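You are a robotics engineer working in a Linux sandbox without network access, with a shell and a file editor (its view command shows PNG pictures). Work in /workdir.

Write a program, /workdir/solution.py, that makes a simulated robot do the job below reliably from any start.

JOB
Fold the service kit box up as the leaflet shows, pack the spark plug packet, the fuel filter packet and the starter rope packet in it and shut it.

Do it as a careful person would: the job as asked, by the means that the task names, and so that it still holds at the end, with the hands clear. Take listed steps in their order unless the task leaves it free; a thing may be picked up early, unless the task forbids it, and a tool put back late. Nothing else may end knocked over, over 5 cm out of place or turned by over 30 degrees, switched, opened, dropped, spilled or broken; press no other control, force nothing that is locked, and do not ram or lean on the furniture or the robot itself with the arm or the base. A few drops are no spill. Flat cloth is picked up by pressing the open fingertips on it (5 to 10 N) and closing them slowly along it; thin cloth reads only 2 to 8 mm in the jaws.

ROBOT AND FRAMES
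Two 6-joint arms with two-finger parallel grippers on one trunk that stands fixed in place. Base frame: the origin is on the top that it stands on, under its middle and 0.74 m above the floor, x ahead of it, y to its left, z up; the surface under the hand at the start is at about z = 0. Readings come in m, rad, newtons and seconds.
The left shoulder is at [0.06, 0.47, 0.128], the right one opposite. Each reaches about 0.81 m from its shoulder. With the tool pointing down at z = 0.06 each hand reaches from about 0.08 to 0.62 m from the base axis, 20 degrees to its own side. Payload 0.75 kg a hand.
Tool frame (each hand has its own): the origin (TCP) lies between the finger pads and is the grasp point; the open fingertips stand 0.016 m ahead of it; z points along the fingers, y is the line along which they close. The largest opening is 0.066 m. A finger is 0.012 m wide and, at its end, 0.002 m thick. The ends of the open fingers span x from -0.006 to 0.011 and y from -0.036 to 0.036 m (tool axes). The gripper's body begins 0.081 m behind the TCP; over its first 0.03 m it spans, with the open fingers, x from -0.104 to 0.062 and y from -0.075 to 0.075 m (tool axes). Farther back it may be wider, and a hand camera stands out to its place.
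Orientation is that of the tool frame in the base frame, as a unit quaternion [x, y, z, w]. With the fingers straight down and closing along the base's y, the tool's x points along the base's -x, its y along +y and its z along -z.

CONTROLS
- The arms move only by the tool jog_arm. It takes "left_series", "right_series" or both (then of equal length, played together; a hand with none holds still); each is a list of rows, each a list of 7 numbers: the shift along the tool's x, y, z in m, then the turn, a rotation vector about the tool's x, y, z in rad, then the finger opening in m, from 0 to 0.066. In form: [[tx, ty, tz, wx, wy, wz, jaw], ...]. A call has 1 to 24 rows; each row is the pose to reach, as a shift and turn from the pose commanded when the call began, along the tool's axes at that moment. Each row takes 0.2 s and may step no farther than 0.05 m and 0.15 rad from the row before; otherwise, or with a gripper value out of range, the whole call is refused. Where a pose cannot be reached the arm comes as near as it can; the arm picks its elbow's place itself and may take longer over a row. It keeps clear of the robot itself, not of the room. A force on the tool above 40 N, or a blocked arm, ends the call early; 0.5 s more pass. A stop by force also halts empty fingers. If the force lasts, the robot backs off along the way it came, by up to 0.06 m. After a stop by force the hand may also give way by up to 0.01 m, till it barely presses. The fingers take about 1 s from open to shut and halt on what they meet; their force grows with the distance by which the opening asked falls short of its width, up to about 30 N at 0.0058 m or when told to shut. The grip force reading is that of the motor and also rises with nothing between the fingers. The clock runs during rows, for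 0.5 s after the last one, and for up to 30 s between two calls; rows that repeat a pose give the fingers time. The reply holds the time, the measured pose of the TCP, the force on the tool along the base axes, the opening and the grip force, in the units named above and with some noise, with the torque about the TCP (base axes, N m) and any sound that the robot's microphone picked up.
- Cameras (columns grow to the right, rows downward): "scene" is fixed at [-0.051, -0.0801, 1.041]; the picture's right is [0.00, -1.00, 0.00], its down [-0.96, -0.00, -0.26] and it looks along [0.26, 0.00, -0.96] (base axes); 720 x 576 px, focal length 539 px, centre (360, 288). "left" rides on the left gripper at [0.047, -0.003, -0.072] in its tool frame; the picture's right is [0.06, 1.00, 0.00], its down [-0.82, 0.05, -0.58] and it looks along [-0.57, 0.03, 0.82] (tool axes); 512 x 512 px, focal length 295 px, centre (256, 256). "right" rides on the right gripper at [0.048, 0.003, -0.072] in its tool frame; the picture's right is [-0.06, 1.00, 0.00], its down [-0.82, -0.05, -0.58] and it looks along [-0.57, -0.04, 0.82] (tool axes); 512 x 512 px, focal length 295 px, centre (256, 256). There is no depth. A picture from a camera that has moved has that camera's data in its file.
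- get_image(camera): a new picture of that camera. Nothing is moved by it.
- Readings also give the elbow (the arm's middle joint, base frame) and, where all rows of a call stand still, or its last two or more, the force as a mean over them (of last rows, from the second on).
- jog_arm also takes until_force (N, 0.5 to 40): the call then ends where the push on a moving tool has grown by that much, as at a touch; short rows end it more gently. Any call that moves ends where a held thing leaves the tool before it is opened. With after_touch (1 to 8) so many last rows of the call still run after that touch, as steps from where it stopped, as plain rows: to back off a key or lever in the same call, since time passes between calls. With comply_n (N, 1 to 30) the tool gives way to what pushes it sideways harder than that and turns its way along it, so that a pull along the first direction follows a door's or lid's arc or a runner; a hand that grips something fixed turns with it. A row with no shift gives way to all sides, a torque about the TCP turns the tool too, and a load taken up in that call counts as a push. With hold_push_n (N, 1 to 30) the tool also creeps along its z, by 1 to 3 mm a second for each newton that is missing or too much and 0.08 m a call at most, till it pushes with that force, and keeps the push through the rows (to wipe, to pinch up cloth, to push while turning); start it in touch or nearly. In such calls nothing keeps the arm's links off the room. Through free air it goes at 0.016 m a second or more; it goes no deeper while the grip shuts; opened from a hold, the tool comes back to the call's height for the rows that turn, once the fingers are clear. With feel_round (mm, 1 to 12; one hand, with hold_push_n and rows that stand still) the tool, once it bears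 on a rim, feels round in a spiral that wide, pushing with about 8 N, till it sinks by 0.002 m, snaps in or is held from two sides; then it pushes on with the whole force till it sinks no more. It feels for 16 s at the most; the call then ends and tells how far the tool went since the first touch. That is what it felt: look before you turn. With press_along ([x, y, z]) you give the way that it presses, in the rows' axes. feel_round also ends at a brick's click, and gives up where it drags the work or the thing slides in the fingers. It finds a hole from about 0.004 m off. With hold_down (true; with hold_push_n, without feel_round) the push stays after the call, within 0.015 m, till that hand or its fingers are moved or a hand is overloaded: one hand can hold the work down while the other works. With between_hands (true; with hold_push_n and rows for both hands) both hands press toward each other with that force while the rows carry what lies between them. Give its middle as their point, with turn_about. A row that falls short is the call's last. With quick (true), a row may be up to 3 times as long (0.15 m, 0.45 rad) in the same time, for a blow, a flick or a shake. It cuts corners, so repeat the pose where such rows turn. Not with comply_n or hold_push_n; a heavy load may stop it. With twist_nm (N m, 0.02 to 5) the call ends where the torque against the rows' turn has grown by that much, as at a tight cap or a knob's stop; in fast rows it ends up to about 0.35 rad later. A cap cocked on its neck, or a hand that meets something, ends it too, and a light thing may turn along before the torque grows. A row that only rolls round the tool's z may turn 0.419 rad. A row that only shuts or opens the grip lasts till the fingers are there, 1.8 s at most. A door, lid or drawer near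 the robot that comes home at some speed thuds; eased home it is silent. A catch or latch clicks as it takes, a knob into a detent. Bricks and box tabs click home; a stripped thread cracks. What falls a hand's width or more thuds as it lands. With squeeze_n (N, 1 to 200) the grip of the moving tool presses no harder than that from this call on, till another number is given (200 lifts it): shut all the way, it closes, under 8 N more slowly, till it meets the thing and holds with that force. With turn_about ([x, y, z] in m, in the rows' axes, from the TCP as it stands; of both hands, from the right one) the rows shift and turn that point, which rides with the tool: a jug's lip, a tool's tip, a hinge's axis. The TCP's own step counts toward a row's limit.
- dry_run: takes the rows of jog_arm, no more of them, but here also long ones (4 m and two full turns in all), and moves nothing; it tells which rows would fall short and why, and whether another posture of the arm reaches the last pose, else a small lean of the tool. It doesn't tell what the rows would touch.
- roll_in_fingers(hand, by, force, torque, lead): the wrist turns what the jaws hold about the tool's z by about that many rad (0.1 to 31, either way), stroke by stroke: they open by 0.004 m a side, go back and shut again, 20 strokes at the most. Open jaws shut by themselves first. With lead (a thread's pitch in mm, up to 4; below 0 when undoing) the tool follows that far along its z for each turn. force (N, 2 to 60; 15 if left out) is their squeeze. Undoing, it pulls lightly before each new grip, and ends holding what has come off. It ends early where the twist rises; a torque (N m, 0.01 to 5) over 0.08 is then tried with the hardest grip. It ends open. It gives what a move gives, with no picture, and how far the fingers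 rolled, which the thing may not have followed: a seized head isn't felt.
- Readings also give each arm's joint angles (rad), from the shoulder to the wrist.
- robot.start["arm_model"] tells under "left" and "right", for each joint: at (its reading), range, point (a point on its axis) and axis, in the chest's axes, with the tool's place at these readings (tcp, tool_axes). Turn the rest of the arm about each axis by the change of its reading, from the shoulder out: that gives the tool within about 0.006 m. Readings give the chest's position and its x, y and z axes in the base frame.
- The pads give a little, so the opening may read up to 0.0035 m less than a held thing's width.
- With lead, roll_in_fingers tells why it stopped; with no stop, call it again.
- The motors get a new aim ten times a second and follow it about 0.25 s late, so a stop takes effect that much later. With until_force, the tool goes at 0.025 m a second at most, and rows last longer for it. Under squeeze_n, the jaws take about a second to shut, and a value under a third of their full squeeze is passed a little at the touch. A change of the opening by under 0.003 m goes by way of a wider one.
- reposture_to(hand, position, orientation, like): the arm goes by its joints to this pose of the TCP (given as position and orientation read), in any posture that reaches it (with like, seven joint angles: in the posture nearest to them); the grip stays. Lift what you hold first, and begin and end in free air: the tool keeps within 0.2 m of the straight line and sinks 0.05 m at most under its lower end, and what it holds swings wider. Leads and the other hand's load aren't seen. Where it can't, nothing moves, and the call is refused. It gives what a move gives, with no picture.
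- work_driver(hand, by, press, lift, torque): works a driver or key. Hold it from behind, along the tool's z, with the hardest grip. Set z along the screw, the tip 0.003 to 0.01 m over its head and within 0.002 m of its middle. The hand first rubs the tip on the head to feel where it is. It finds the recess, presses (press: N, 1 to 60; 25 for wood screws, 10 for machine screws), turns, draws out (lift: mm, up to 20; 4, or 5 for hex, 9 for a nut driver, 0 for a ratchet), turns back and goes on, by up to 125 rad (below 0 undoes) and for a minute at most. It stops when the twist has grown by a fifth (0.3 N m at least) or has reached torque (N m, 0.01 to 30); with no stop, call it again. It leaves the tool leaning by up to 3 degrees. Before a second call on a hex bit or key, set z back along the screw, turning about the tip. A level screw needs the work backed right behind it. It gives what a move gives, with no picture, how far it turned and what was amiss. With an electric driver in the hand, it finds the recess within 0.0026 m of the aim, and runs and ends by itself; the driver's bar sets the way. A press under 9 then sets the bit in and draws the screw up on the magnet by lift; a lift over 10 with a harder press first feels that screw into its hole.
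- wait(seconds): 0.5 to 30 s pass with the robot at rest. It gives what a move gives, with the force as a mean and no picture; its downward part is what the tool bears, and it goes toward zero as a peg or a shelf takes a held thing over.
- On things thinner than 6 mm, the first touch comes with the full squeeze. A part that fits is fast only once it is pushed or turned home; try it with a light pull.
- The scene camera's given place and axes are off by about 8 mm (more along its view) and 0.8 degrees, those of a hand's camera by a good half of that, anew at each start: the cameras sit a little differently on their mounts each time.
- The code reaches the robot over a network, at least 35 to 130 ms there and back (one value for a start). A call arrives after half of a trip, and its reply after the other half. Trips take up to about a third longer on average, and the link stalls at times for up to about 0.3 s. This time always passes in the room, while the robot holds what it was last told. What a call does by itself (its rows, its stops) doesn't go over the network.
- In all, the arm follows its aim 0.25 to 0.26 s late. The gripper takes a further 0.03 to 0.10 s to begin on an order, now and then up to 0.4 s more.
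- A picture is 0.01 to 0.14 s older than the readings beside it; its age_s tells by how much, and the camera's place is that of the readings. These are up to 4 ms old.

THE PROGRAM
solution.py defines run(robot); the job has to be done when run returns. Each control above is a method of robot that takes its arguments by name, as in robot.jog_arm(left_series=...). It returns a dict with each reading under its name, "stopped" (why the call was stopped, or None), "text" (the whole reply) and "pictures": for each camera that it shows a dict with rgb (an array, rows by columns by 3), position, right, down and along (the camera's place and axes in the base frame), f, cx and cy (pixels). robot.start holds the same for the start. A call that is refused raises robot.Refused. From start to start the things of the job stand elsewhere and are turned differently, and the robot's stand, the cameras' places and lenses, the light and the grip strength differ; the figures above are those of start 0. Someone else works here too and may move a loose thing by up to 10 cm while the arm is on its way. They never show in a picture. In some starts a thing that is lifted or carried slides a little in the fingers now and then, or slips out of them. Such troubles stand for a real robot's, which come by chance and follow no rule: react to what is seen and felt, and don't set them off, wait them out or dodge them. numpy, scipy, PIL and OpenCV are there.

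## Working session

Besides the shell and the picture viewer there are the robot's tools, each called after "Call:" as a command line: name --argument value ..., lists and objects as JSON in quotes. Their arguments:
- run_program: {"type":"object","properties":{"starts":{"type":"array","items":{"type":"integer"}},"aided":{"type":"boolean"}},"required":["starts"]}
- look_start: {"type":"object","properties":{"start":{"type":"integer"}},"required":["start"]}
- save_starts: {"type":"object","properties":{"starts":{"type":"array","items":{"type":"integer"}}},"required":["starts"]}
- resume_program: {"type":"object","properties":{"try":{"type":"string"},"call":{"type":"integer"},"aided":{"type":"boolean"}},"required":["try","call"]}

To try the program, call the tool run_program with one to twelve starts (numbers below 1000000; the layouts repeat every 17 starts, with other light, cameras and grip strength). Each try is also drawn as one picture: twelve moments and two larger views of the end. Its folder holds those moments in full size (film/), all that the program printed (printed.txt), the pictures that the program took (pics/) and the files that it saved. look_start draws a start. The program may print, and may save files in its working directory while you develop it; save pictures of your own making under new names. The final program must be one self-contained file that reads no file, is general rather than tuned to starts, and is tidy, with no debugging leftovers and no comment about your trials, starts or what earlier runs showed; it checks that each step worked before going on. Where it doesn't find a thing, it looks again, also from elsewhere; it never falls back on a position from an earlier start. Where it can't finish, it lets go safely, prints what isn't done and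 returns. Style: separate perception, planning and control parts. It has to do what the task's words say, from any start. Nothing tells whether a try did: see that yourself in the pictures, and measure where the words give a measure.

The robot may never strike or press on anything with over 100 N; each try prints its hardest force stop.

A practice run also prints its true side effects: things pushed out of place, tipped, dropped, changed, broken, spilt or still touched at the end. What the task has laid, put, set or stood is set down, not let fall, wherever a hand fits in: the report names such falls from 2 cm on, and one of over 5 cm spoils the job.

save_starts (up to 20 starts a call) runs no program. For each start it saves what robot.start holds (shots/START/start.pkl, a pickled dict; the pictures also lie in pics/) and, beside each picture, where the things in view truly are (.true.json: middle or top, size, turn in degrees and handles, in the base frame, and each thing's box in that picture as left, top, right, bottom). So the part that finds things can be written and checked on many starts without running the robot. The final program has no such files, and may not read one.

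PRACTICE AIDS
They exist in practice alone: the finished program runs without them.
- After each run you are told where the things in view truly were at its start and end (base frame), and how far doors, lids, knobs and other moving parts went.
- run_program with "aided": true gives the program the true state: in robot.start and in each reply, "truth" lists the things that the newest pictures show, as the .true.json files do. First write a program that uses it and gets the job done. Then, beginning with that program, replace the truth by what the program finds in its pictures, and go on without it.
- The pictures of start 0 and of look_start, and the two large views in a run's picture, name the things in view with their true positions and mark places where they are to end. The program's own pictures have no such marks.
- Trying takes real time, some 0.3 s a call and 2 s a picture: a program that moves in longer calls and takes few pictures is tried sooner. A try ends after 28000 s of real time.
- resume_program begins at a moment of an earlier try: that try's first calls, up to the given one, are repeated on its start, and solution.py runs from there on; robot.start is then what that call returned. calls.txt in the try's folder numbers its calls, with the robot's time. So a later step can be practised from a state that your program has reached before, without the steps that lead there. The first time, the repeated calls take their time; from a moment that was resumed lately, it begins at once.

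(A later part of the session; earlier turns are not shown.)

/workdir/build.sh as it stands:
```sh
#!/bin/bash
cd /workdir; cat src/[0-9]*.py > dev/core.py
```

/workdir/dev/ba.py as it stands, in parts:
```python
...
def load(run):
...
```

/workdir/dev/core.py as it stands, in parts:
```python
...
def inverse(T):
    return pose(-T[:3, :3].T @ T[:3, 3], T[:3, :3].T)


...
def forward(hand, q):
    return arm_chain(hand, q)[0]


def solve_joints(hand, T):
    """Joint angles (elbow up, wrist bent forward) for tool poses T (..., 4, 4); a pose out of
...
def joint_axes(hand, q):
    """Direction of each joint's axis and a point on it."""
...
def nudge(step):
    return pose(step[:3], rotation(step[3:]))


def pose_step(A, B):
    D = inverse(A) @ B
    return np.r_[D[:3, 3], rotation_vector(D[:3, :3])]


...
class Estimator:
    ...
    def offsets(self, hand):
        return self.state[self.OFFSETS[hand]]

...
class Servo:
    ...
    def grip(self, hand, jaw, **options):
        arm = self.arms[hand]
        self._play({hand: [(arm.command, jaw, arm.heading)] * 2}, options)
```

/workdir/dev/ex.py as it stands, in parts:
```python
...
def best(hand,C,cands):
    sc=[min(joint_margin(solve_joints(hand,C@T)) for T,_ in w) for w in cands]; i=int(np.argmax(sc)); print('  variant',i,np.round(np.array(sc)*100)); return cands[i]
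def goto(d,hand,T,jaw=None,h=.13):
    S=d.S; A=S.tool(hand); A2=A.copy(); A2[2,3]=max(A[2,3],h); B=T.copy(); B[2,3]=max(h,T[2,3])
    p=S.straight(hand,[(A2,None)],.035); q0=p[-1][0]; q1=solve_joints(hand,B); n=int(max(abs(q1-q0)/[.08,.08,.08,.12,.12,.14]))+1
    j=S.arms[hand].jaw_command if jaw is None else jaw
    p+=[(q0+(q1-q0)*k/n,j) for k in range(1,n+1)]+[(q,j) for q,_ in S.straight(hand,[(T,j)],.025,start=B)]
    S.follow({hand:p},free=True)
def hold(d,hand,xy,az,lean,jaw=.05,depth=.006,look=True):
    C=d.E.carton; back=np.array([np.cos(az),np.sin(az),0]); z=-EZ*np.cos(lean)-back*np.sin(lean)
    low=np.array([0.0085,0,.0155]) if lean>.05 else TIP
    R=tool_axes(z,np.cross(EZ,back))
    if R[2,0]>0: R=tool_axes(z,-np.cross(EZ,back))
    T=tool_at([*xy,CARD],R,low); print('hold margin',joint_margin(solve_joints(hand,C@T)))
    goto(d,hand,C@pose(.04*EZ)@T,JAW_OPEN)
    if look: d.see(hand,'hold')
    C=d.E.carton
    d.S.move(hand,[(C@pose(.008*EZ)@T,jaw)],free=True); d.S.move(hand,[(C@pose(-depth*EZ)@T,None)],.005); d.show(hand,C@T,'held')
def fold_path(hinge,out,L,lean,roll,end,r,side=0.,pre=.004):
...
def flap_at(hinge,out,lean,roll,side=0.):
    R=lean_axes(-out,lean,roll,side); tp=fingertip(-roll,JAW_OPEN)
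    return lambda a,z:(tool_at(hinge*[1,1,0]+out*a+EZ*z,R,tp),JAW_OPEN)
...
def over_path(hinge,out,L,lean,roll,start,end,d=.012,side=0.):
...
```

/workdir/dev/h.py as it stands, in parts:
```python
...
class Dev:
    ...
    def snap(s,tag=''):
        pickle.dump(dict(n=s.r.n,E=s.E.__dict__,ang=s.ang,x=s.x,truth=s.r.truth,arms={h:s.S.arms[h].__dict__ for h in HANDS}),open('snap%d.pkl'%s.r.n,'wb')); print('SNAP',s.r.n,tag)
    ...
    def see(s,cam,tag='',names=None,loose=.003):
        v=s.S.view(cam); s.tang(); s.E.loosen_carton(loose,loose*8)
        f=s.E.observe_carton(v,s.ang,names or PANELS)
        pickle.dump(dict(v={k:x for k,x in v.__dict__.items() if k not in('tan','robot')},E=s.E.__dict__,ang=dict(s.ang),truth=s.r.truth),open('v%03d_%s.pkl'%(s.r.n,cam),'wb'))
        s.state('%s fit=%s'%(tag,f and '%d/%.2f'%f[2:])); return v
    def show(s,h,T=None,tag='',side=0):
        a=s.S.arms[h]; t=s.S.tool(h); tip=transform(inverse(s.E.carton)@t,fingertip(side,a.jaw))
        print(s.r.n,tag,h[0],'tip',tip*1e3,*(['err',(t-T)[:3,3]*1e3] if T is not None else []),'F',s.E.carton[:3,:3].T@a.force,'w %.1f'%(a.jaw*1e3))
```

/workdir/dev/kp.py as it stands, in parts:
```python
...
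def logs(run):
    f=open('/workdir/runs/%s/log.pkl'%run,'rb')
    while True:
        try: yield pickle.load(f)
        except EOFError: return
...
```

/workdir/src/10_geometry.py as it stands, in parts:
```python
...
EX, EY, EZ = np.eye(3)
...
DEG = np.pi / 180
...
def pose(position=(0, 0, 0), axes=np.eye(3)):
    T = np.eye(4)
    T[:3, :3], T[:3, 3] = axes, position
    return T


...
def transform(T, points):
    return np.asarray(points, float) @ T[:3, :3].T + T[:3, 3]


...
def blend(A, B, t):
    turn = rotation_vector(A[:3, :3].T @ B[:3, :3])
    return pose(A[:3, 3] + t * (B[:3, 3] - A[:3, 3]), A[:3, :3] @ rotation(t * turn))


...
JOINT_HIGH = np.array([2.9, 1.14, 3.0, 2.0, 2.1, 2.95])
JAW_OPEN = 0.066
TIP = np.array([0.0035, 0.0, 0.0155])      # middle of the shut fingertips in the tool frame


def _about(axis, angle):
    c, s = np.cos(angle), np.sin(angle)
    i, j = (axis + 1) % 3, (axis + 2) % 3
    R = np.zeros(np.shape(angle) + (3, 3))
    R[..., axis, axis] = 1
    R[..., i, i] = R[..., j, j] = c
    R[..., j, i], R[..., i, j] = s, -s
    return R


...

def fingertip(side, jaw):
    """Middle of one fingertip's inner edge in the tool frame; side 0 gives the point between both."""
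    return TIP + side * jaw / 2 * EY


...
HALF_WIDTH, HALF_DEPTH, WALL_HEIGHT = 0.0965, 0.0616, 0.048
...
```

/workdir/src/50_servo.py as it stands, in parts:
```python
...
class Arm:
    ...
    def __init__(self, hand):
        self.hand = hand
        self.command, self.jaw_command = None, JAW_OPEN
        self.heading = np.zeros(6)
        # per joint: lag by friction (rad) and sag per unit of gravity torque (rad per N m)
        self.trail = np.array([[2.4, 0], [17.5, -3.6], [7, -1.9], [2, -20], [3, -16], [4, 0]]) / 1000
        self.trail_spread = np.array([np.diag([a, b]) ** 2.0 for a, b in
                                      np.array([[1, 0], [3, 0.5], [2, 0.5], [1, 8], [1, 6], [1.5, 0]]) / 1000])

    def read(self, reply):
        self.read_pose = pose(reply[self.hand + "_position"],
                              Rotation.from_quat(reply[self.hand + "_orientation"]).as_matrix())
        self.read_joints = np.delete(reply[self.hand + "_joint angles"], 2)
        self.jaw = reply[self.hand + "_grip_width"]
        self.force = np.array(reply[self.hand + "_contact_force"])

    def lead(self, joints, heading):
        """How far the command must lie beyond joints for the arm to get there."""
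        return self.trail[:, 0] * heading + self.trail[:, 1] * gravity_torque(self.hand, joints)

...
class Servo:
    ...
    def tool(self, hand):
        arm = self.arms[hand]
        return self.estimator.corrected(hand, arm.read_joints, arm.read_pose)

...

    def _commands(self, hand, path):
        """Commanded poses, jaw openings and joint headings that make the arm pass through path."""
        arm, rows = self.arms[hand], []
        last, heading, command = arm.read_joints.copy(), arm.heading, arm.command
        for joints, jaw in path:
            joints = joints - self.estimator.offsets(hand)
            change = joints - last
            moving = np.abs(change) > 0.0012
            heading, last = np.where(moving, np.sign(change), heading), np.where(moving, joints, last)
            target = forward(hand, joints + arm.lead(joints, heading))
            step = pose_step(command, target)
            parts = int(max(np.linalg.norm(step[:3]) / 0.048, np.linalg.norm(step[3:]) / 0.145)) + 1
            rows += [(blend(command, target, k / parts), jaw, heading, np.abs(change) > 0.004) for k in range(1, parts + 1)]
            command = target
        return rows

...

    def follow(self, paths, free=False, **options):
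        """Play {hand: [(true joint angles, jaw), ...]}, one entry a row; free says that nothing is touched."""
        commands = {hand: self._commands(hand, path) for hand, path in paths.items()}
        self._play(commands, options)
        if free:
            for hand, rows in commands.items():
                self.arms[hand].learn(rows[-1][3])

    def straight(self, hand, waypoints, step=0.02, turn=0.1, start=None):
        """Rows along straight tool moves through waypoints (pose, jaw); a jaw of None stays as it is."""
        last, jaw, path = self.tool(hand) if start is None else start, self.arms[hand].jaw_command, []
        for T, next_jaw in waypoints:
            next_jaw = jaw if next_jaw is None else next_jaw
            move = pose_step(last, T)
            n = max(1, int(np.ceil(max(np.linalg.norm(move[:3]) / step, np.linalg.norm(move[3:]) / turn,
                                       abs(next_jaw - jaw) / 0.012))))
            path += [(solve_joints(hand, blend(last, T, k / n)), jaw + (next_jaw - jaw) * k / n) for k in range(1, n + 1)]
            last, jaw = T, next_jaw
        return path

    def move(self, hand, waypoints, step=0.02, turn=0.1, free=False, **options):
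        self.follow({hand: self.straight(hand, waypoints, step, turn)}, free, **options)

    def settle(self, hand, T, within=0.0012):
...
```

```bash
cd /workdir && cat > dev/kp2.py <<'EOF'
from kp import *
st=pickle.load(open('/workdir/runs/007_start4/snap39.pkl','rb')); cmd={h:st['arms'][h]['command'] for h in HANDS}
np.set_printoptions(precision=2)
for n,name,k,r in logs('012_start4'):
    for h in HANDS:
        if h+'_series' in k:
            cmd[h]=cmd[h]@nudge(np.array(k[h+'_series'][-1][:6]))
            q=np.delete(r[h+'_joint angles'],2); ax,pt=joint_axes(h,q); p=forward(h,q)[:3,3]
            print(n,h[0],np.round((solve_joints(h,cmd[h])-q)*1e3),np.cross(ax,p-pt)@r[h+'_contact_force'],ax@r[h+'_ft_torque'])
EOF
cd dev && python3 kp2.py
```

```text
40 r [ 4.  0. -2. -1. -2.  3.] [-0.17 -2.02 -1.98  0.01 -0.41  0.  ] [ 0.06  0.26  0.26 -0.07  0.26 -0.04]
41 r [  0.  -2. -12.   1.  -8.   6.] [-0.23  0.5   3.9  -0.23  2.23  0.  ] [ 0.03  0.28  0.28  0.02  0.29 -0.01]
42 r [-2. -2.  4.  2. -2. -0.] [ 0.35 -4.87 -5.15  0.35 -1.24  0.  ] [ 0.03  0.38  0.38 -0.32  0.36 -0.01]
43 r [ -2.   1.   6.   2.  -6. -10.] [ 0.38 -4.9  -3.99  0.33 -0.51 -0.  ] [-0.15  0.4   0.4  -0.26  0.37  0.17]
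44 r [ -2.   5.   7.   3. -11. -10.] [ 0.24 -7.35 -5.48  0.33 -0.46 -0.  ] [-0.21  0.56  0.56 -0.32  0.51  0.23]
45 r [ -2.  10.   7.   3. -13. -13.] [ 0.48 -8.4  -5.71  0.44 -0.18  0.  ] [-0.22  0.69  0.69 -0.43  0.63  0.25]
46 r [ -2.  13.   7.   3. -16. -14.] [ 0.26 -8.69 -5.3   0.34  0.18 -0.  ] [-0.22  0.76  0.76 -0.5   0.69  0.25]
47 r [ -2.  18.   8.   3. -18. -14.] [ 0.62 -9.78 -5.85  0.52  0.28 -0.  ] [-0.21  0.79  0.79 -0.53  0.72  0.24]
48 r [ -2.  21.   8.   4. -22. -15.] [  0.46 -11.35  -6.32   0.47   0.61   0.  ] [-0.26  0.91  0.91 -0.64  0.83  0.29]
49 r [ -1. -38. -15.   0.  13.  -3.] [ 0.23  2.65  2.03  0.02  0.14 -0.  ] [-0.08 -0.26 -0.26  0.08 -0.26  0.06]
50 l [  0.   0.   7.   0. -13.  -2.] [-0.01 -5.96 -4.28  0.37 -1.25 -0.  ] [ 0.09  0.33  0.33 -0.07  0.33 -0.03]
51 l [ 2.  5.  5. -3. -4. -3.] [-0.55 -7.58 -5.79  0.39 -1.87 -0.  ] [0.14 0.41 0.41 0.11 0.46 0.04]
52 l [ 2. 10.  5. -4. -3.  2.] [-0.55 -8.07 -5.21  0.35 -1.39  0.  ] [ 0.23  0.42  0.42  0.08  0.49 -0.02]
53 l [ 2. 15.  1. -7.  5.  3.] [-0.48 -9.05 -5.73  0.41 -1.49 -0.  ] [ 0.25  0.41  0.41  0.02  0.48 -0.07]
54 l [ 2. 20.  3. -6.  3. -7.] [-0.2  -8.21 -2.09  0.2   0.63 -0.  ] [0.05 0.24 0.24 0.29 0.3  0.17]
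55 l [ 2. 26.  5. -7. -3. -4.] [-0.14 -9.15 -2.87  0.28  0.36 -0.  ] [0.16 0.34 0.34 0.32 0.43 0.14]
56 l [  2.  31.   4.  -5.   1. -13.] [ -0.8  -11.11  -4.79   0.31  -0.46  -0.  ] [0.23 0.47 0.47 0.42 0.6  0.18]
```

```bash
cd /workdir && python3 - <<'EOF'
import re
p='src/50_servo.py'; s=open(p).read()
s=s.replace('''        for joints, jaw in path:
            joints = joints - self.estimator.offsets(hand)
''','''        for joints, jaw, force in path:
            yielding = joint_torque(hand, joints, force) / JOINT_STIFFNESS
            joints = joints - self.estimator.offsets(hand)
''').replace("target = forward(hand, joints + arm.lead(joints, heading))","target = forward(hand, joints + arm.lead(joints, heading) + yielding)")
a=s.index('    def straight('); b=s.index('    def move(')
s=s[:a]+'''    def straight(self, hand, waypoints, step=0.02, turn=0.1, start=None):
        """Rows along straight tool moves through waypoints."""
        last, path = start or Waypoint(self.tool(hand), self.arms[hand].jaw_command), []
        for point in waypoints:
            point = Waypoint(*point)
            point = point._replace(jaw=last.jaw if point.jaw is None else point.jaw)
            move = pose_step(last.pose, point.pose)
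            n = max(1, int(np.ceil(max(np.linalg.norm(move[:3]) / step, np.linalg.norm(move[3:]) / turn,
                                       abs(point.jaw - last.jaw) / 0.012, np.linalg.norm(point.force - last.force) / 6))))
            path += [(solve_joints(hand, blend(last.pose, point.pose, t)), last.jaw + t * (point.jaw - last.jaw),
                      last.force + t * (point.force - last.force)) for t in np.arange(1, n + 1) / n]
            last = point
        return path

'''+s[b:]
s=s.replace("[(true joint angles, jaw), ...]","[(true joint angles, jaw, force to exert), ...]")
open(p,'w').write(s)
p='src/10_geometry.py'; s=open(p).read()
s=s.replace('''JAW_OPEN = 0.066
''','''JOINT_STIFFNESS = np.array([155, 260, 230, 55, 62, 30.0])      # N m per rad
JAW_OPEN = 0.066
''').replace('''def fingertip(side''','''def joint_torque(hand, q, force):
    """What the joints must bear for the fingertips to exert force."""
    axes, points = joint_axes(hand, q)
    return np.cross(axes, transform(forward(hand, q), TIP) - points) @ force


def fingertip(side''').replace('''

def _about(''','''NO_FORCE = np.zeros(3)

Waypoint = namedtuple("Waypoint", "pose jaw force", defaults=(None, NO_FORCE))


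def _about(''',1).replace("tool frame\nNO_FORCE","tool frame\nNO_FORCE").replace("tool frameNO_FORCE","tool frame\nNO_FORCE")
open(p,'w').write(s)
p='dev/ex.py'; s=open(p).read()
s=s.replace("p+=[(q0+(q1-q0)*k/n,j) for k in range(1,n+1)]+[(q,j) for q,_ in S.straight(hand,[(T,j)],.025,start=B)]","p+=[(q0+(q1-q0)*k/n,j,NO_FORCE) for k in range(1,n+1)]+S.straight(hand,[(T,j)],.025,start=Waypoint(B,j))")
s=s.replace("for T,_ in w)","for T,*_ in w)")
s=s.replace("jaw=.05,depth=.006,look","jaw=.05,force=15,look").replace("d.S.move(hand,[(C@pose(-depth*EZ)@T,None)],.005)","d.S.move(hand,[(C@pose(-.001*EZ)@T,None),(C@pose(-.001*EZ)@T,None,-force*EZ)],.004)")
s+='''
def W(C,w): return [Waypoint(C@p[0],p[1],C[:3,:3]@p[2] if len(p)>2 else NO_FORCE) for p in w]
def lift_path(hinge,out,L,lean,roll,push=14,pre=.003,end=45*DEG,side=0.):
    at=flap_at(hinge,out,lean,roll,side); z0=.002*np.sin(lean)
    w=[at(L+.012,.03),at(L+.007,z0+.003),at(L+.004,z0-.0005),at(L-.001,z0-.0005),(*at(L-pre,z0-.0005),-push*out)]
    for a in np.linspace(0,end,max(2,int(end/(6*DEG))+1))[1:]: w.append((*at((L-pre)*np.cos(a),z0+(L-pre)*np.sin(a)),-push*(1-a)*(out*np.cos(a)+EZ*np.sin(a))))
    w.append(at((L+.012)*np.cos(end)+.006,(L+.008)*np.sin(end)))
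    return w
'''
open(p,'w').write(s)
EOF
./build.sh; grep -n "NO_FORCE" src/10_geometry.py
cat > solution.py <<'EOF'
import sys; sys.path.insert(0,'/workdir/dev')
from ex import *
def run(robot):
    d=Dev(robot,('007_start4',39)); S,E=d.S,d.E
    hinge=np.array([HALF_WIDTH,0,0]); L=.0474
    t=S.tool('left'); S.move('left',[(pose(-.002*EZ)@t,None,-15*EZ)],.005); d.show('left')
    for lean,push in ((25,14),(8,14),(8,8),(25,8),(40,14),(15,20),(15,5)):
        print('----',lean,push); lean*=DEG
        w=W(E.carton,lift_path(hinge,EX,L,lean,1,push,end=7*DEG))
        S.move('right',w[:2],.008)
        S.move('right',w[2:-1],.003); d.show('right',side=-1); d.see('right',loose=.001)
        S.move('right',[w[-1],w[0]],.01);  d.see('right',loose=.001)
EOF
```

```text
80:NO_FORCE = np.zeros(3)
82:Waypoint = namedtuple("Waypoint", "pose jaw force", defaults=(None, NO_FORCE))
```

Call:
resume_program --try "007_start4" --call 39 --aided true

```text
start 4: the program ran to its end; ended at 102 s after 36 calls; force stops 0; side effects: kit box is still touched; picture: runs/013_start4/film.png
truly, at the start (base frame, m): service kit box middle [0.214, -0.144, 0.002], turned -38.0 degrees; spark plug packet middle [0.087, 0.098, 0.01], turned 172.0 degrees; service kit box inside top [0.215, -0.143, 0.003], turned -38.0 degrees; fuel filter packet middle [0.237, 0.162, 0.01], turned 120.0 degrees; starter rope packet middle [0.677, 0.152, 0.009], turned 20.0 degrees; service kit box right back ear middle [0.36, -0.153, 0.002], turned to 0.0 degrees (shut 90.0, open 0.0); service kit box right side middle [0.308, -0.219, 0.002], turned to 0.0 degrees (shut 90.0, open 0.0); box leaflet middle [0.549, -0.132, 0.133], turned -105.0 degrees; service kit box right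 lid wing middle [0.404, -0.081, 0.002], turned to 0.0 degrees (shut 90.0, open 0.0); service kit box lid flap middle [0.363, 0.044, 0.002], turned to 0.0 degrees (shut 90.0, open 0.0); service kit box right front ear middle [0.253, -0.287, 0.002], turned to -0.0 degrees (shut 90.0, open 0.0); service kit box back wall middle [0.267, -0.077, 0.002], turned to -0.0 degrees (shut 90.0, open 0.0); service kit box left lid wing middle [0.232, 0.055, 0.002], turned to 0.0 degrees (shut 90.0, open 0.0); service kit box lid middle [0.316, -0.015, 0.002], turned to -0.0 degrees (shut 90.0, open 0.0); service kit box front wall middle [0.16, -0.211, 0.002], turned to -0.0 degrees (shut 90.0, open 0.0); service kit box wall top middle [0.144, -0.232, 0.002], turned to -0.0 degrees (shut 90.0, open 0.0)
truly, at the end (base frame, m): service kit box middle [0.205, -0.143, 0.002], turned -40.0 degrees; spark plug packet middle [0.087, 0.098, 0.01], turned 172.0 degrees; service kit box inside top [0.206, -0.141, 0.003], turned -40.0 degrees; fuel filter packet middle [0.237, 0.162, 0.01], turned 120.0 degrees; starter rope packet middle [0.677, 0.152, 0.009], turned 20.0 degrees; service kit box right side middle [0.297, -0.22, 0.002], turned to 0.6 degrees (shut 90.0, open 0.0); service kit box back wall middle [0.26, -0.078, 0.002], turned to 0.1 degrees (shut 90.0, open 0.0); service kit box right back ear middle [0.351, -0.156, 0.002], turned to 0.1 degrees (shut 90.0, open 0.0); service kit box left side middle [0.113, -0.065, 0.002], turned to 0.1 degrees (shut 90.0, open 0.0); service kit box right front ear middle [0.24, -0.287, 0.002], turned to -0.0 degrees (shut 90.0, open 0.0); service kit box left back ear middle [0.168, 0.0, 0.002], turned to 0.1 degrees (shut 90.0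, open 0.0); service kit box front wall middle [0.15, -0.207, 0.002], turned to 0.0 degrees (shut 90.0, open 0.0); service kit box lid middle [0.312, -0.017, 0.002], turned to -0.1 degrees (shut 90.0, open 0.0); service kit box wall top middle [0.132, -0.228, 0.002], turned to -0.0 degrees (shut 90.0, open 0.0); service kit box left front ear middle [0.057, -0.131, 0.002], turned to -0.0 degrees (shut 90.0, open 0.0); service kit box left lid wing middle [0.231, 0.056, 0.002], turned to 0.0 degrees (shut 90.0, open 0.0)
truly, parts that move: service kit box right back ear turns from 90 (shut) to 0 (open) degrees: 0 at the start, 0 to 0.1 on the way, 0.1 at the end; service kit box right side turns from 90 (shut) to 0 (open) degrees: 0 at the start, 0 to 7.8 on the way, 0.6 at the end; service kit box right lid wing turns from 90 (shut) to 0 (open) degrees: 0 at the start, 0 to 0 on the way, -0 at the end; service kit box lid flap turns from 90 (shut) to 0 (open) degrees: 0 at the start, 0 to 0 on the way, 0 at the end; service kit box right front ear turns from 90 (shut) to 0 (open) degrees: -0 at the start, -0 to -0 on the way, -0 at the end; service kit box back wall turns from 90 (shut) to 0 (open) degrees: -0 at the start, -0 to 0.1 on the way, 0.1 at the end; service kit box left lid wing turns from 90 (shut) to 0 (open) degrees: 0 at the start, 0 to 0 on the way, 0 at the end; service kit box lid turns from 90 (shut) to 0 (open) degrees: -0 at the start, -0.1 to -0 on the way, -0.1 at the end
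40  l tip [-26.7  27.8   6.3] F [ 16.3 -11.4  22.9] w 49.6
---- 25 14
42  r tip [140.   -2.1   6.1] F [13.1 -1.8 -8.2] w 66.0
43  fit=233/0.76 box [0.211, -0.144, 0.002] -39.0 0 RS=6
45  fit=251/0.81 box [0.211, -0.144, 0.002] -39.0 0 
---- 8 14
47  r tip [141.4  -0.9   5.2] F [14.8 -0.  -8.7] w 66.1
48  fit=207/1.00 box [0.21, -0.144, 0.001] -39.0 0 RS=6
50  fit=201/1.00 box [0.21, -0.144, 0.002] -39.0 0 
---- 8 8
52  r tip [142.6   0.9   5.2] F [  9.2  -0.7 -10.3] w 66.0
53  fit=194/0.97 box [0.21, -0.144, 0.002] -39.0 0 RS=6
55  fit=208/1.00 box [0.21, -0.144, 0.002] -39.0 0 
---- 25 8
57  r tip [142.5  -0.3   6.5] F [ 8.8 -1.1 -9.3] w 66.0
58  fit=225/0.78 box [0.21, -0.144, 0.002] -39.0 0 RS=7
60  fit=255/0.79 box [0.21, -0.143, 0.002] -39.0 0 
---- 40 14
62  r tip [141.4  -1.4   7.7] F [12.7 -2.5 -7.4] w 66.0
63  fit=326/0.83 box [0.209, -0.143, 0.001] -39.0 0 RS=8
65  fit=338/0.85 box [0.209, -0.143, 0.002] -39.0 0 
---- 15 20
67  r tip [139.2  -3.3   5.1] F [19.  -3.  -8.5] w 66.1
68  fit=210/0.98 box [0.205, -0.142, 0.001] -40.0 0 RS=5
70  fit=201/1.00 box [0.205, -0.142, 0.002] -40.0 0 
---- 15 5
72  r tip [142.8  -0.    5.6] F [ 7.9 -0.6 -9.9] w 66.0
73  fit=209/0.97 box [0.205, -0.142, 0.002] -40.0 0 RS=6
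75  fit=217/1.00 box [0.205, -0.143, 0.002] -40.0 0
```

```bash
cd /workdir
cat > solution.py <<'EOF'
import sys; sys.path.insert(0,'/workdir/dev')
from ex import *
def run(robot):
    d=Dev(robot,('007_start4',39)); S,E=d.S,d.E
    hinge=np.array([HALF_WIDTH,0,0]); L=.0474
    t=S.tool('left'); S.move('left',[(pose(-.002*EZ)@t,None,-15*EZ)],.005); d.show('left')
    w=W(E.carton,lift_path(hinge,EX,L,20*DEG,1,11,end=48*DEG))
    S.move('right',w[:2],.008)
    S.move('right',w[2:-1],.005); d.show('right',side=-1); d.see('right',loose=.001)
    S.move('right',[w[-1]],.01);  d.see('right',loose=.001)
    d.snap(); C=E.carton
    w=W(C,over_path(hinge,EX,L,20*DEG,1,15*DEG,160*DEG))
    for part in (w[0:3],w[3:6],w[6:9],w[9:12],w[12:14],w[14:]):
        S.move('right',part,.008); d.show('right',part[-1][0],side=-1); d.see('right',loose=.001)
    S.move('right',[(pose(C[:3,:3]@[.02,0,.04])@w[-1][0],None),(pose(C[:3,:3]@[.06,0,.06])@w[-1][0],None)]); d.see('right'); d.see('scene'); d.snap()
EOF
```

```text
(no output)
```

Call:
resume_program --try "007_start4" --call 39 --aided true

```text
start 4: the program ran to its end; ended at 77 s after 21 calls; force stops 0; side effects: kit box is still touched; picture: runs/014_start4/film.png
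truly, at the start (base frame, m): service kit box middle [0.214, -0.144, 0.002], turned -38.0 degrees; spark plug packet middle [0.087, 0.098, 0.01], turned 172.0 degrees; service kit box inside top [0.215, -0.143, 0.003], turned -38.0 degrees; fuel filter packet middle [0.237, 0.162, 0.01], turned 120.0 degrees; starter rope packet middle [0.677, 0.152, 0.009], turned 20.0 degrees; service kit box right back ear middle [0.36, -0.153, 0.002], turned to 0.0 degrees (shut 90.0, open 0.0); service kit box right side middle [0.308, -0.219, 0.002], turned to 0.0 degrees (shut 90.0, open 0.0); box leaflet middle [0.549, -0.132, 0.133], turned -105.0 degrees; service kit box right lid wing middle [0.404, -0.081, 0.002], turned to 0.0 degrees (shut 90.0, open 0.0); service kit box lid flap middle [0.363, 0.044, 0.002], turned to 0.0 degrees (shut 90.0, open 0.0); service kit box right front ear middle [0.253, -0.287, 0.002], turned to -0.0 degrees (shut 90.0, open 0.0); service kit box back wall middle [0.267, -0.077, 0.002], turned to -0.0 degrees (shut 90.0, open 0.0); service kit box left lid wing middle [0.232, 0.055, 0.002], turned to 0.0 degrees (shut 90.0, open 0.0); service kit box lid middle [0.316, -0.015, 0.002], turned to -0.0 degrees (shut 90.0, open 0.0); service kit box front wall middle [0.16, -0.211, 0.002], turned to -0.0 degrees (shut 90.0, open 0.0); service kit box wall top middle [0.144, -0.232, 0.002], turned to -0.0 degrees (shut 90.0, open 0.0)
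truly, at the end (base frame, m): service kit box middle [0.212, -0.144, 0.002], turned -39.0 degrees; spark plug packet middle [0.087, 0.098, 0.01], turned 172.0 degrees; service kit box inside top [0.213, -0.143, 0.003], turned -39.0 degrees; starter rope packet middle [0.677, 0.152, 0.009], turned 20.0 degrees; service kit box back wall middle [0.265, -0.077, 0.002], turned to 0.1 degrees (shut 90.0, open 0.0); service kit box left side middle [0.118, -0.069, 0.002], turned to 0.1 degrees (shut 90.0, open 0.0); service kit box right side middle [0.306, -0.219, 0.002], turned to 0.1 degrees (shut 90.0, open 0.0); service kit box left back ear middle [0.172, -0.003, 0.002], turned to 0.1 degrees (shut 90.0, open 0.0); service kit box front wall middle [0.159, -0.21, 0.002], turned to -0.0 degrees (shut 90.0, open 0.0); service kit box right back ear middle [0.358, -0.153, 0.002], turned to 0.1 degrees (shut 90.0, open 0.0); service kit box right front ear middle [0.251, -0.287, 0.002], turned to -0.0 degrees (shut 90.0, open 0.0); service kit box lid middle [0.315, -0.015, 0.002], turned to -0.0 degrees (shut 90.0, open 0.0); service kit box wall top middle [0.142, -0.231, 0.002], turned to -0.0 degrees (shut 90.0, open 0.0); service kit box left front ear middle [0.064, -0.137, 0.002], turned to -0.0 degrees (shut 90.0, open 0.0); service kit box left lid wing middle [0.232, 0.055, 0.002], turned to 0.0 degrees (shut 90.0, open 0.0); service kit box inner wall middle [0.125, -0.252, 0.002], turned to -0.0 degrees (shut 90.0, open 0.0)
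truly, parts that move: service kit box right back ear turns from 90 (shut) to 0 (open) degrees: 0 at the start, 0 to 0.1 on the way, 0.1 at the end; service kit box right side turns from 90 (shut) to 0 (open) degrees: 0 at the start, 0 to 0.1 on the way, 0.1 at the end; service kit box right lid wing turns from 90 (shut) to 0 (open) degrees: 0 at the start, 0 to 0 on the way, -0 at the end; service kit box lid flap turns from 90 (shut) to 0 (open) degrees: 0 at the start, 0 to 0 on the way, 0 at the end; service kit box right front ear turns from 90 (shut) to 0 (open) degrees: -0 at the start, -0 to -0 on the way, -0 at the end; service kit box back wall turns from 90 (shut) to 0 (open) degrees: -0 at the start, -0 to 0.1 on the way, 0.1 at the end; service kit box left lid wing turns from 90 (shut) to 0 (open) degrees: 0 at the start, 0 to 0 on the way, 0 at the end; service kit box lid turns from 90 (shut) to 0 (open) degrees: -0 at the start, -0 to -0 on the way, -0 at the end
40  l tip [-26.6  27.7   6.3] F [ 14.8 -10.4  21.5] w 49.6
42  r tip [124.8   0.3  33.8] F [ 0.5 -0.9 -7.8] w 66.0
43  fit=241/0.77 box [0.212, -0.144, 0.002] -39.0 0 
45  fit=256/0.80 box [0.212, -0.144, 0.002] -39.0 0 
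SNAP 45 
46  r tip [139.3   0.4   4.1] err [ 0.8 -0.3  1.2] F [ 4.5 13.  -3.3] w 66.0
47  fit=211/0.93 box [0.212, -0.144, 0.002] -39.0 0 
48  r tip [123.5   1.   27.5] err [0.3 1.2 1.2] F [ 0.4 -2.7 -8.9] w 66.0
49  fit=222/0.74 box [0.212, -0.144, 0.002] -39.0 0 
50  r tip [100.   -0.1  36.4] err [-0.   0.1 -0.4] F [ 1.9  9.7 -3.7] w 66.0
51  fit=239/0.77 box [0.212, -0.144, 0.002] -39.0 0 
52  r tip [77.4 -0.4 31.6] err [-0.8  0.6 -0.4] F [1.3 0.8 5.2] w 66.0
53  fit=204/0.75 box [0.212, -0.144, 0.002] -39.0 0 
54  r tip [73.7  0.6 21.7] err [ 5.3 -2.9 -0.4] F [11.4  0.   6.6] w 66.0
55  fit=188/0.75 box [0.212, -0.144, 0.002] -39.0 0 
56  r tip [70.9 -0.4 15. ] err [ 5.9 -3.9 -0.2] F [8.9 2.  6.9] w 66.0
57  fit=183/0.74 box [0.212, -0.144, 0.002] -39.0 0 
59  fit=289/0.82 box [0.212, -0.144, 0.002] -39.0 0 
60  fit=505/0.88 box [0.212, -0.144, 0.002] -39.0 0 
SNAP 60
```

```bash
cd /workdir && python3 - <<'EOF'
p='src/50_servo.py'; s=open(p).read()
s=s.replace('''        self.heading = np.zeros(6)
''','''        self.heading = np.zeros(6)
        self.aim = None                 # the last waypoint that was asked for
''',1)
s=s.replace('''    def _commands(self, hand, path):''','''    def _commands(self, hand, path, onward):''')
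s=s.replace('''        last, heading, command = arm.read_joints.copy(), arm.heading, arm.command
''','''        last = solve_joints(hand, arm.aim.pose) - self.estimator.offsets(hand) if onward else arm.read_joints
        heading, command = arm.heading, arm.command
''')
s=s.replace('''def follow(self, paths, free=False, **options):''','''def follow(self, paths, free=False, onward=False, **options):''')
s=s.replace('''{hand: self._commands(hand, path) for hand, path in paths.items()}
''','''{hand: self._commands(hand, path, onward) for hand, path in paths.items()}
        for hand, path in paths.items():
            self.arms[hand].aim = Waypoint(forward(hand, path[-1][0]), *path[-1][1:])
''')
s=s.replace('''turn=0.1, free=False, **options):
        self.follow({hand: self.straight(hand, waypoints, step, turn)}, free, **options)''','''turn=0.1, free=False, onward=False, **options):
        start = self.arms[hand].aim if onward else None
        self.follow({hand: self.straight(hand, waypoints, step, turn, start)}, free, onward, **options)''')
open(p,'w').write(s)
p='dev/ex.py'; s=open(p).read()
s+='''
def lift_path(hinge,out,L,lean,roll,push=14,pre=.003,end=45*DEG,side=0.,down=3):
    at=flap_at(hinge,out,lean,roll,side); z0=.002*np.sin(lean)
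    w=[at(L+.012,.03),at(L+.007,z0+.003),(*at(L+.004,z0-.0005),-down*EZ),(*at(L-.001,z0-.0005),-down*(EZ+out)),(*at(L-pre,z0-.0005),-push*out-down*EZ)]
    for a in np.linspace(0,end,max(2,int(end/(6*DEG))+1))[1:]: w.append((*at((L-pre)*np.cos(a),z0+(L-pre)*np.sin(a)),-push*(1-a)*(out*np.cos(a)+EZ*np.sin(a))))
    w.append(at((L+.012)*np.cos(end)+.006,(L+.008)*np.sin(end)))
    return w
'''
open(p,'w').write(s)
EOF
./build.sh
cat > solution.py <<'EOF'
import sys; sys.path.insert(0,'/workdir/dev')
from ex import *
def run(robot):
    d=Dev(robot,('007_start4',39)); S,E=d.S,d.E
    hinge=np.array([HALF_WIDTH,0,0]); L=.0474
    t=S.tool('left'); S.move('left',[(pose(-.002*EZ)@t,None,-15*EZ)],.005); d.show('left')
    for lean,push,down,step in ((20,11,0,.005),(20,11,3,.005),(20,11,3,.008),(30,8,3,.005),(10,8,3,.008),(20,5,3,.005),(20,2,3,.005),(20,11,0,.005)):
        print('----',lean,push,down,step); lean*=DEG
        w=W(E.carton,lift_path(hinge,EX,L,lean,1,push,end=7*DEG,down=down))
        S.move('right',w[:2],.008)
        S.move('right',w[2:5],step,onward=True); d.show('right',side=-1)
        S.move('right',w[5:-1],step,onward=True); d.show('right',side=-1); d.see('right',loose=.001)
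        S.move('right',[w[-1],w[0]],.01);  d.see('right',loose=.001)
EOF
```

```text
(no output)
```

Call:
resume_program --try "007_start4" --call 39 --aided true

```text
start 4: the program ran to its end; ended at 106 s after 49 calls; force stops 0; side effects: kit box is still touched; picture: runs/015_start4/film.png
truly, at the start (base frame, m): service kit box middle [0.214, -0.144, 0.002], turned -38.0 degrees; spark plug packet middle [0.087, 0.098, 0.01], turned 172.0 degrees; service kit box inside top [0.215, -0.143, 0.003], turned -38.0 degrees; fuel filter packet middle [0.237, 0.162, 0.01], turned 120.0 degrees; starter rope packet middle [0.677, 0.152, 0.009], turned 20.0 degrees; service kit box right back ear middle [0.36, -0.153, 0.002], turned to 0.0 degrees (shut 90.0, open 0.0); service kit box right side middle [0.308, -0.219, 0.002], turned to 0.0 degrees (shut 90.0, open 0.0); box leaflet middle [0.549, -0.132, 0.133], turned -105.0 degrees; service kit box right lid wing middle [0.404, -0.081, 0.002], turned to 0.0 degrees (shut 90.0, open 0.0); service kit box lid flap middle [0.363, 0.044, 0.002], turned to 0.0 degrees (shut 90.0, open 0.0); service kit box right front ear middle [0.253, -0.287, 0.002], turned to -0.0 degrees (shut 90.0, open 0.0); service kit box back wall middle [0.267, -0.077, 0.002], turned to -0.0 degrees (shut 90.0, open 0.0); service kit box left lid wing middle [0.232, 0.055, 0.002], turned to 0.0 degrees (shut 90.0, open 0.0); service kit box lid middle [0.316, -0.015, 0.002], turned to -0.0 degrees (shut 90.0, open 0.0); service kit box front wall middle [0.16, -0.211, 0.002], turned to -0.0 degrees (shut 90.0, open 0.0); service kit box wall top middle [0.144, -0.232, 0.002], turned to -0.0 degrees (shut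 90.0, open 0.0)
truly, at the end (base frame, m): service kit box middle [0.208, -0.143, 0.002], turned -40.0 degrees; spark plug packet middle [0.087, 0.098, 0.01], turned 172.0 degrees; service kit box inside top [0.21, -0.142, 0.003], turned -40.0 degrees; fuel filter packet middle [0.237, 0.162, 0.01], turned 120.0 degrees; starter rope packet middle [0.677, 0.152, 0.009], turned 20.0 degrees; service kit box right side middle [0.301, -0.22, 0.002], turned to 0.2 degrees (shut 90.0, open 0.0); service kit box back wall middle [0.263, -0.077, 0.002], turned to 0.1 degrees (shut 90.0, open 0.0); service kit box left side middle [0.116, -0.066, 0.002], turned to 0.1 degrees (shut 90.0, open 0.0); service kit box right back ear middle [0.355, -0.154, 0.002], turned to 0.1 degrees (shut 90.0, open 0.0); service kit box left back ear middle [0.17, -0.001, 0.002], turned to 0.1 degrees (shut 90.0, open 0.0); service kit box right front ear middle [0.245, -0.287, 0.002], turned to -0.0 degrees (shut 90.0, open 0.0); service kit box front wall middle [0.154, -0.209, 0.002], turned to -0.0 degrees (shut 90.0, open 0.0); service kit box lid middle [0.314, -0.016, 0.002], turned to -0.1 degrees (shut 90.0, open 0.0); service kit box wall top middle [0.137, -0.229, 0.002], turned to -0.0 degrees (shut 90.0, open 0.0); service kit box left front ear middle [0.06, -0.134, 0.002], turned to -0.0 degrees (shut 90.0, open 0.0); service kit box left lid wing middle [0.231, 0.056, 0.002], turned to 0.0 degrees (shut 90.0, open 0.0)
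truly, parts that move: service kit box right back ear turns from 90 (shut) to 0 (open) degrees: 0 at the start, 0 to 0.1 on the way, 0.1 at the end; service kit box right side turns from 90 (shut) to 0 (open) degrees: 0 at the start, 0 to 8.4 on the way, 0.2 at the end; service kit box right lid wing turns from 90 (shut) to 0 (open) degrees: 0 at the start, 0 to 0 on the way, -0 at the end; service kit box lid flap turns from 90 (shut) to 0 (open) degrees: 0 at the start, 0 to 0 on the way, 0 at the end; service kit box right front ear turns from 90 (shut) to 0 (open) degrees: -0 at the start, -0 to -0 on the way, -0 at the end; service kit box back wall turns from 90 (shut) to 0 (open) degrees: -0 at the start, -0 to 0.1 on the way, 0.1 at the end; service kit box left lid wing turns from 90 (shut) to 0 (open) degrees: 0 at the start, 0 to 0 on the way, 0 at the end; service kit box lid turns from 90 (shut) to 0 (open) degrees: -0 at the start, -0.1 to -0 on the way, -0.1 at the end
40  l tip [-26.6  27.7   6.3] F [ 14.8 -10.4  21.5] w 49.6
---- 20 11 0 0.005
42  r tip [140.8  -0.8   1. ] F [17.8 13.  -2.5] w 66.0
43  r tip [140.2  -1.5   5.9] F [10.7 -1.4 -8.9] w 66.0
44  fit=213/0.93 box [0.211, -0.144, 0.001] -39.0 0 RS=6
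46  fit=219/0.86 box [0.211, -0.144, 0.002] -39.0 0 
---- 20 11 3 0.005
48  r tip [142.2  -1.3   1.2] F [16.4 10.2 -3.9] w 66.0
49  r tip [141.6  -1.9   5.9] F [12.  -2.2 -7.9] w 66.0
50  fit=214/0.91 box [0.21, -0.144, 0.001] -39.0 0 RS=6
52  fit=218/0.80 box [0.21, -0.144, 0.002] -39.0 0 
---- 20 11 3 0.008
54  r tip [142.5  -0.8   1.2] F [18.3 13.4 -2.6] w 66.0
55  r tip [141.8  -0.9   6.1] F [12.4 -0.1 -8.8] w 66.0
56  fit=214/0.93 box [0.21, -0.143, 0.001] -39.0 0 RS=7
58  fit=220/0.80 box [0.21, -0.143, 0.002] -39.0 0 
---- 30 8 3 0.005
60  r tip [142.6  -0.6   1.3] F [16.3 13.  -0.8] w 66.0
61  r tip [132.7  -0.5   8.4] F [ 0.4  1.6 -7.6] w 66.0
62  fit=275/0.81 box [0.21, -0.143, 0.002] -39.0 0 RS=1
64  fit=303/0.83 box [0.21, -0.143, 0.002] -39.0 0 RS=1
---- 10 8 3 0.008
66  r tip [142.6  -0.1   1.1] F [13.5 10.5  0.8] w 66.0
67  r tip [142.6  -0.6   5.9] F [ 9.1 -0.4 -9.9] w 66.0
68  fit=206/0.98 box [0.21, -0.143, 0.002] -39.0 0 RS=7
70  fit=208/0.99 box [0.21, -0.143, 0.002] -39.0 0 
---- 20 5 3 0.005
72  r tip [143.1  -0.7   1.4] F [11.6 11.6 -2.6] w 66.0
73  r tip [142.7  -0.6   6.2] F [ 7.2 -2.  -8.4] w 66.0
74  fit=211/0.95 box [0.21, -0.143, 0.002] -39.0 0 RS=6
76  fit=222/0.80 box [0.21, -0.143, 0.002] -39.0 0 
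---- 20 2 3 0.005
78  r tip [143.1  -0.9   1. ] F [ 8.5 10.   0.1] w 66.0
79  r tip [143.1  -0.7   5. ] F [ 4.2 -2.1 -8.8] w 66.0
80  fit=214/0.96 box [0.21, -0.143, 0.002] -39.0 0 RS=5
82  fit=220/0.78 box [0.21, -0.143, 0.002] -39.0 0 
---- 20 11 0 0.005
84  r tip [142.4  -0.3   1.4] F [17.9  9.3 -6. ] w 66.1
85  r tip [141.6  -1.    7.4] F [12.7 -0.8 -8.6] w 66.0
86  fit=213/0.92 box [0.209, -0.143, 0.001] -40.0 0 RS=8
88  fit=221/0.79 box [0.208, -0.143, 0.002] -40.0 0
```

```bash
cd /workdir && cat >> dev/ex.py <<'EOF'
def lift(d,hand,hinge,out,L,roll,lean=8*DEG,end=48*DEG,push=10,side=0.,look=True):
    S=d.S
    for k in range(3):
        w=W(d.E.carton,lift_path(hinge,out,L,lean,roll,push,end=end,down=6,side=side))
        if k==0 and look:
            goto(d,hand,w[0].pose,JAW_OPEN); d.see(hand,'prelift'); w=W(d.E.carton,lift_path(hinge,out,L,lean,roll,push,end=end,down=6,side=side))
        S.move(hand,w[:2],.008)
        S.move(hand,w[2:5],.005,onward=True); d.show(hand,side=-roll)
        S.move(hand,w[5:7],.005,onward=True); d.show(hand,side=-roll)
        tip=transform(inverse(d.E.carton)@S.tool(hand),fingertip(-roll,JAW_OPEN))-hinge
        if np.hypot(tip@out,tip[2])>L-.007:
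            S.move(hand,w[7:-1],.006,onward=True); d.show(hand,side=-roll); d.see(hand,'lifted',loose=.001)
            S.move(hand,[w[-1]],.01); d.see(hand,'released',loose=.002); return
        print('SLIP'); S.move(hand,[w[0]],.01); d.see(hand)
def over(d,hand,hinge,out,L,roll,lean,start,end,side=0.,parts=2,dd=.012):
    S=d.S; C=d.E.carton; w=W(C,over_path(hinge,out,L,lean,roll,start,end,side=side,d=dd))
    S.move(hand,w[:2],.01)
    for part in np.array_split(np.arange(2,len(w)),parts):
        S.move(hand,[w[i] for i in part],.008); d.show(hand,w[part[-1]][0],side=-roll); d.see(hand,loose=.001)
    T=w[-1][0]; S.move(hand,[(pose(C[:3,:3]@(.02*out+.04*EZ))@T,None),(pose(C[:3,:3]@(.06*out+.07*EZ))@T,None)]); d.see(hand,'rest')
EOF
cat > solution.py <<'EOF'
import sys; sys.path.insert(0,'/workdir/dev')
from ex import *
def run(robot):
    d=Dev(robot,('007_start4',39)); S,E=d.S,d.E
    hinge=np.array([HALF_WIDTH,0,0]); L=.0474
    t=S.tool('left'); S.move('left',[(pose(-.002*EZ)@t,None,-15*EZ)],.005); d.show('left')
    lift(d,'right',hinge,EX,L,1,look=False); d.snap()
    over(d,'right',hinge,EX,L,1,32*DEG,15*DEG,162*DEG,parts=5); d.see('scene'); d.snap()
EOF
```

```text
(no output)
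```

Call:
resume_program --try "007_start4" --call 39 --aided true

```text
start 4: the program ran to its end; ended at 78 s after 22 calls; force stops 0; side effects: kit box is still touched; picture: runs/016_start4/film.png
truly, at the start (base frame, m): service kit box middle [0.214, -0.144, 0.002], turned -38.0 degrees; spark plug packet middle [0.087, 0.098, 0.01], turned 172.0 degrees; service kit box inside top [0.215, -0.143, 0.003], turned -38.0 degrees; fuel filter packet middle [0.237, 0.162, 0.01], turned 120.0 degrees; starter rope packet middle [0.677, 0.152, 0.009], turned 20.0 degrees; service kit box right back ear middle [0.36, -0.153, 0.002], turned to 0.0 degrees (shut 90.0, open 0.0); service kit box right side middle [0.308, -0.219, 0.002], turned to 0.0 degrees (shut 90.0, open 0.0); box leaflet middle [0.549, -0.132, 0.133], turned -105.0 degrees; service kit box right lid wing middle [0.404, -0.081, 0.002], turned to 0.0 degrees (shut 90.0, open 0.0); service kit box lid flap middle [0.363, 0.044, 0.002], turned to 0.0 degrees (shut 90.0, open 0.0); service kit box right front ear middle [0.253, -0.287, 0.002], turned to -0.0 degrees (shut 90.0, open 0.0); service kit box back wall middle [0.267, -0.077, 0.002], turned to -0.0 degrees (shut 90.0, open 0.0); service kit box left lid wing middle [0.232, 0.055, 0.002], turned to 0.0 degrees (shut 90.0, open 0.0); service kit box lid middle [0.316, -0.015, 0.002], turned to -0.0 degrees (shut 90.0, open 0.0); service kit box front wall middle [0.16, -0.211, 0.002], turned to -0.0 degrees (shut 90.0, open 0.0); service kit box wall top middle [0.144, -0.232, 0.002], turned to -0.0 degrees (shut 90.0, open 0.0)
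truly, at the end (base frame, m): service kit box middle [0.213, -0.144, 0.002], turned -39.0 degrees; spark plug packet middle [0.087, 0.098, 0.01], turned 172.0 degrees; service kit box inside top [0.214, -0.143, 0.003], turned -39.0 degrees; starter rope packet middle [0.677, 0.152, 0.009], turned 20.0 degrees; service kit box back wall middle [0.266, -0.078, 0.002], turned to 0.1 degrees (shut 90.0, open 0.0); service kit box left side middle [0.119, -0.069, 0.002], turned to 0.1 degrees (shut 90.0, open 0.0); service kit box left back ear middle [0.172, -0.003, 0.002], turned to 0.1 degrees (shut 90.0, open 0.0); service kit box right side middle [0.307, -0.219, 0.002], turned to 2.0 degrees (shut 90.0, open 0.0); service kit box front wall middle [0.16, -0.211, 0.002], turned to -0.0 degrees (shut 90.0, open 0.0); service kit box lid middle [0.316, -0.015, 0.002], turned to -0.0 degrees (shut 90.0, open 0.0); service kit box right back ear middle [0.359, -0.153, 0.002], turned to 0.1 degrees (shut 90.0, open 0.0); service kit box right front ear middle [0.252, -0.287, 0.002], turned to -0.0 degrees (shut 90.0, open 0.0); service kit box wall top middle [0.143, -0.232, 0.002], turned to -0.0 degrees (shut 90.0, open 0.0); service kit box left front ear middle [0.065, -0.138, 0.002], turned to -0.0 degrees (shut 90.0, open 0.0); service kit box left lid wing middle [0.232, 0.055, 0.002], turned to 0.0 degrees (shut 90.0, open 0.0); service kit box inner wall middle [0.127, -0.253, 0.002], turned to -0.0 degrees (shut 90.0, open 0.0)
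truly, parts that move: service kit box right back ear turns from 90 (shut) to 0 (open) degrees: 0 at the start, 0 to 0.1 on the way, 0.1 at the end; service kit box right side turns from 90 (shut) to 0 (open) degrees: 0 at the start, 0 to 9.2 on the way, 2 at the end; service kit box right lid wing turns from 90 (shut) to 0 (open) degrees: 0 at the start, 0 to 0 on the way, -0 at the end; service kit box lid flap turns from 90 (shut) to 0 (open) degrees: 0 at the start, 0 to 0 on the way, 0 at the end; service kit box right front ear turns from 90 (shut) to 0 (open) degrees: -0 at the start, -0 to -0 on the way, -0 at the end; service kit box back wall turns from 90 (shut) to 0 (open) degrees: -0 at the start, -0 to 0.1 on the way, 0.1 at the end; service kit box left lid wing turns from 90 (shut) to 0 (open) degrees: 0 at the start, 0 to 0 on the way, 0 at the end; service kit box lid turns from 90 (shut) to 0 (open) degrees: -0 at the start, -0 to -0 on the way, -0 at the end
40  l tip [-26.7  27.8   6.3] F [ 16.3 -11.4  22.9] w 49.6
42  r tip [142.6  -1.7   0.5] F [15.1  9.8  3. ] w 66.0
43  r tip [141.5  -2.1   8.1] F [11.  -2.2 -8.7] w 66.0
44  r tip [124.8   0.3  33.1] F [ 0.6 -0.8 -8. ] w 66.0
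45 lifted fit=210/0.92 box [0.213, -0.145, 0.002] -39.0 0 RS=1
47 released fit=214/1.00 box [0.213, -0.145, 0.002] -39.0 0 RS=1
SNAP 47 
49  r tip [128.1   0.7  19.9] err [ 0.5  0.5 -0.1] F [ 0.1 -1.3 -7.2] w 66.0
50  fit=292/0.82 box [0.213, -0.145, 0.002] -39.0 0 RS=2
51  r tip [106.7   0.9  35.2] err [-0.4  0.7 -0.1] F [ 4.8 12.  -2.4] w 66.0
52  fit=284/0.82 box [0.213, -0.144, 0.002] -39.0 0 RS=2
53  r tip [85.3  0.1 35.7] err [-0.4 -0.2  0.6] F [ 4.1 12.6 -2.6] w 66.0
54  fit=246/0.78 box [0.213, -0.144, 0.002] -39.0 0 RS=2
55  r tip [67.7  0.7 21.7] err [ 0.3  0.4 -0.4] F [1.4 2.2 5.1] w 66.0
56  fit=224/0.76 box [0.213, -0.144, 0.002] -39.0 0 RS=2
57  r tip [63.1 -0.6 13.6] err [-0.7 -0.6 -0.2] F [0.5 2.9 5.8] w 66.0
58  fit=220/0.76 box [0.213, -0.144, 0.002] -39.0 0 RS=2
60 rest fit=321/0.82 box [0.213, -0.144, 0.002] -39.0 0 RS=2
61  fit=513/0.88 box [0.213, -0.144, 0.002] -39.0 0 RS=2
SNAP 61
```

```bash
cd /workdir && cat >> dev/ex.py <<'EOF'
def jawlift(d,hand,hinge,out,L,roll,lean=10*DEG,end=48*DEG,sq=8,side=0.,step=.006):
    S=d.S; C=d.E.carton; at=flap_at(hinge,out,lean,roll,side); z0=.002*np.sin(lean)
    w=W(C,[at(L+.012,.03),at(L+.007,z0+.003),(*at(L+.004,z0-.0005),-3*EZ)])
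    S.move(hand,w[:2],.008); S.move(hand,w[2:],.004,onward=True); d.show(hand,side=-roll)
    S.grip(hand,0.,squeeze_n=sq); d.show(hand,side=-roll); print('  grip',S.reply[hand+'_finger_force'])
    S.arms[hand].aim=S.arms[hand].aim._replace(jaw=0.)
    for part in np.array_split(np.linspace(0,end,max(2,int(end/(6*DEG))+1))[1:],2 if end>.3 else 1):
        w=W(C,[(at(L*np.cos(a)+.004,z0+L*np.sin(a))[0],0.) for a in part])
        S.move(hand,w,step,onward=True); d.show(hand,side=-roll); d.see(hand,'lifted',loose=.001)
    S.grip(hand,JAW_OPEN,squeeze_n=200); S.move(hand,W(C,[at(L+.012,L*np.sin(end)+.01)])); d.see(hand,'released',loose=.002)
EOF
cat > solution.py <<'EOF'
import sys; sys.path.insert(0,'/workdir/dev')
from ex import *
def run(robot):
    d=Dev(robot,('007_start4',39)); S,E=d.S,d.E
    hinge=np.array([HALF_WIDTH,0,0]); L=.0474
    t=S.tool('left'); S.move('left',[(pose(-.002*EZ)@t,None,-15*EZ)],.005); d.show('left')
    jawlift(d,'right',hinge,EX,L,1,end=7*DEG,sq=4,lean=14*DEG)
    jawlift(d,'right',hinge,EX,L,1,end=7*DEG,sq=8,lean=25*DEG)
    jawlift(d,'right',hinge,EX,L,1,sq=8); d.snap()
    over(d,'right',hinge,EX,L,1,32*DEG,15*DEG,162*DEG,parts=5); d.see('scene'); d.snap()
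EOF
```

```text
(no output)
```

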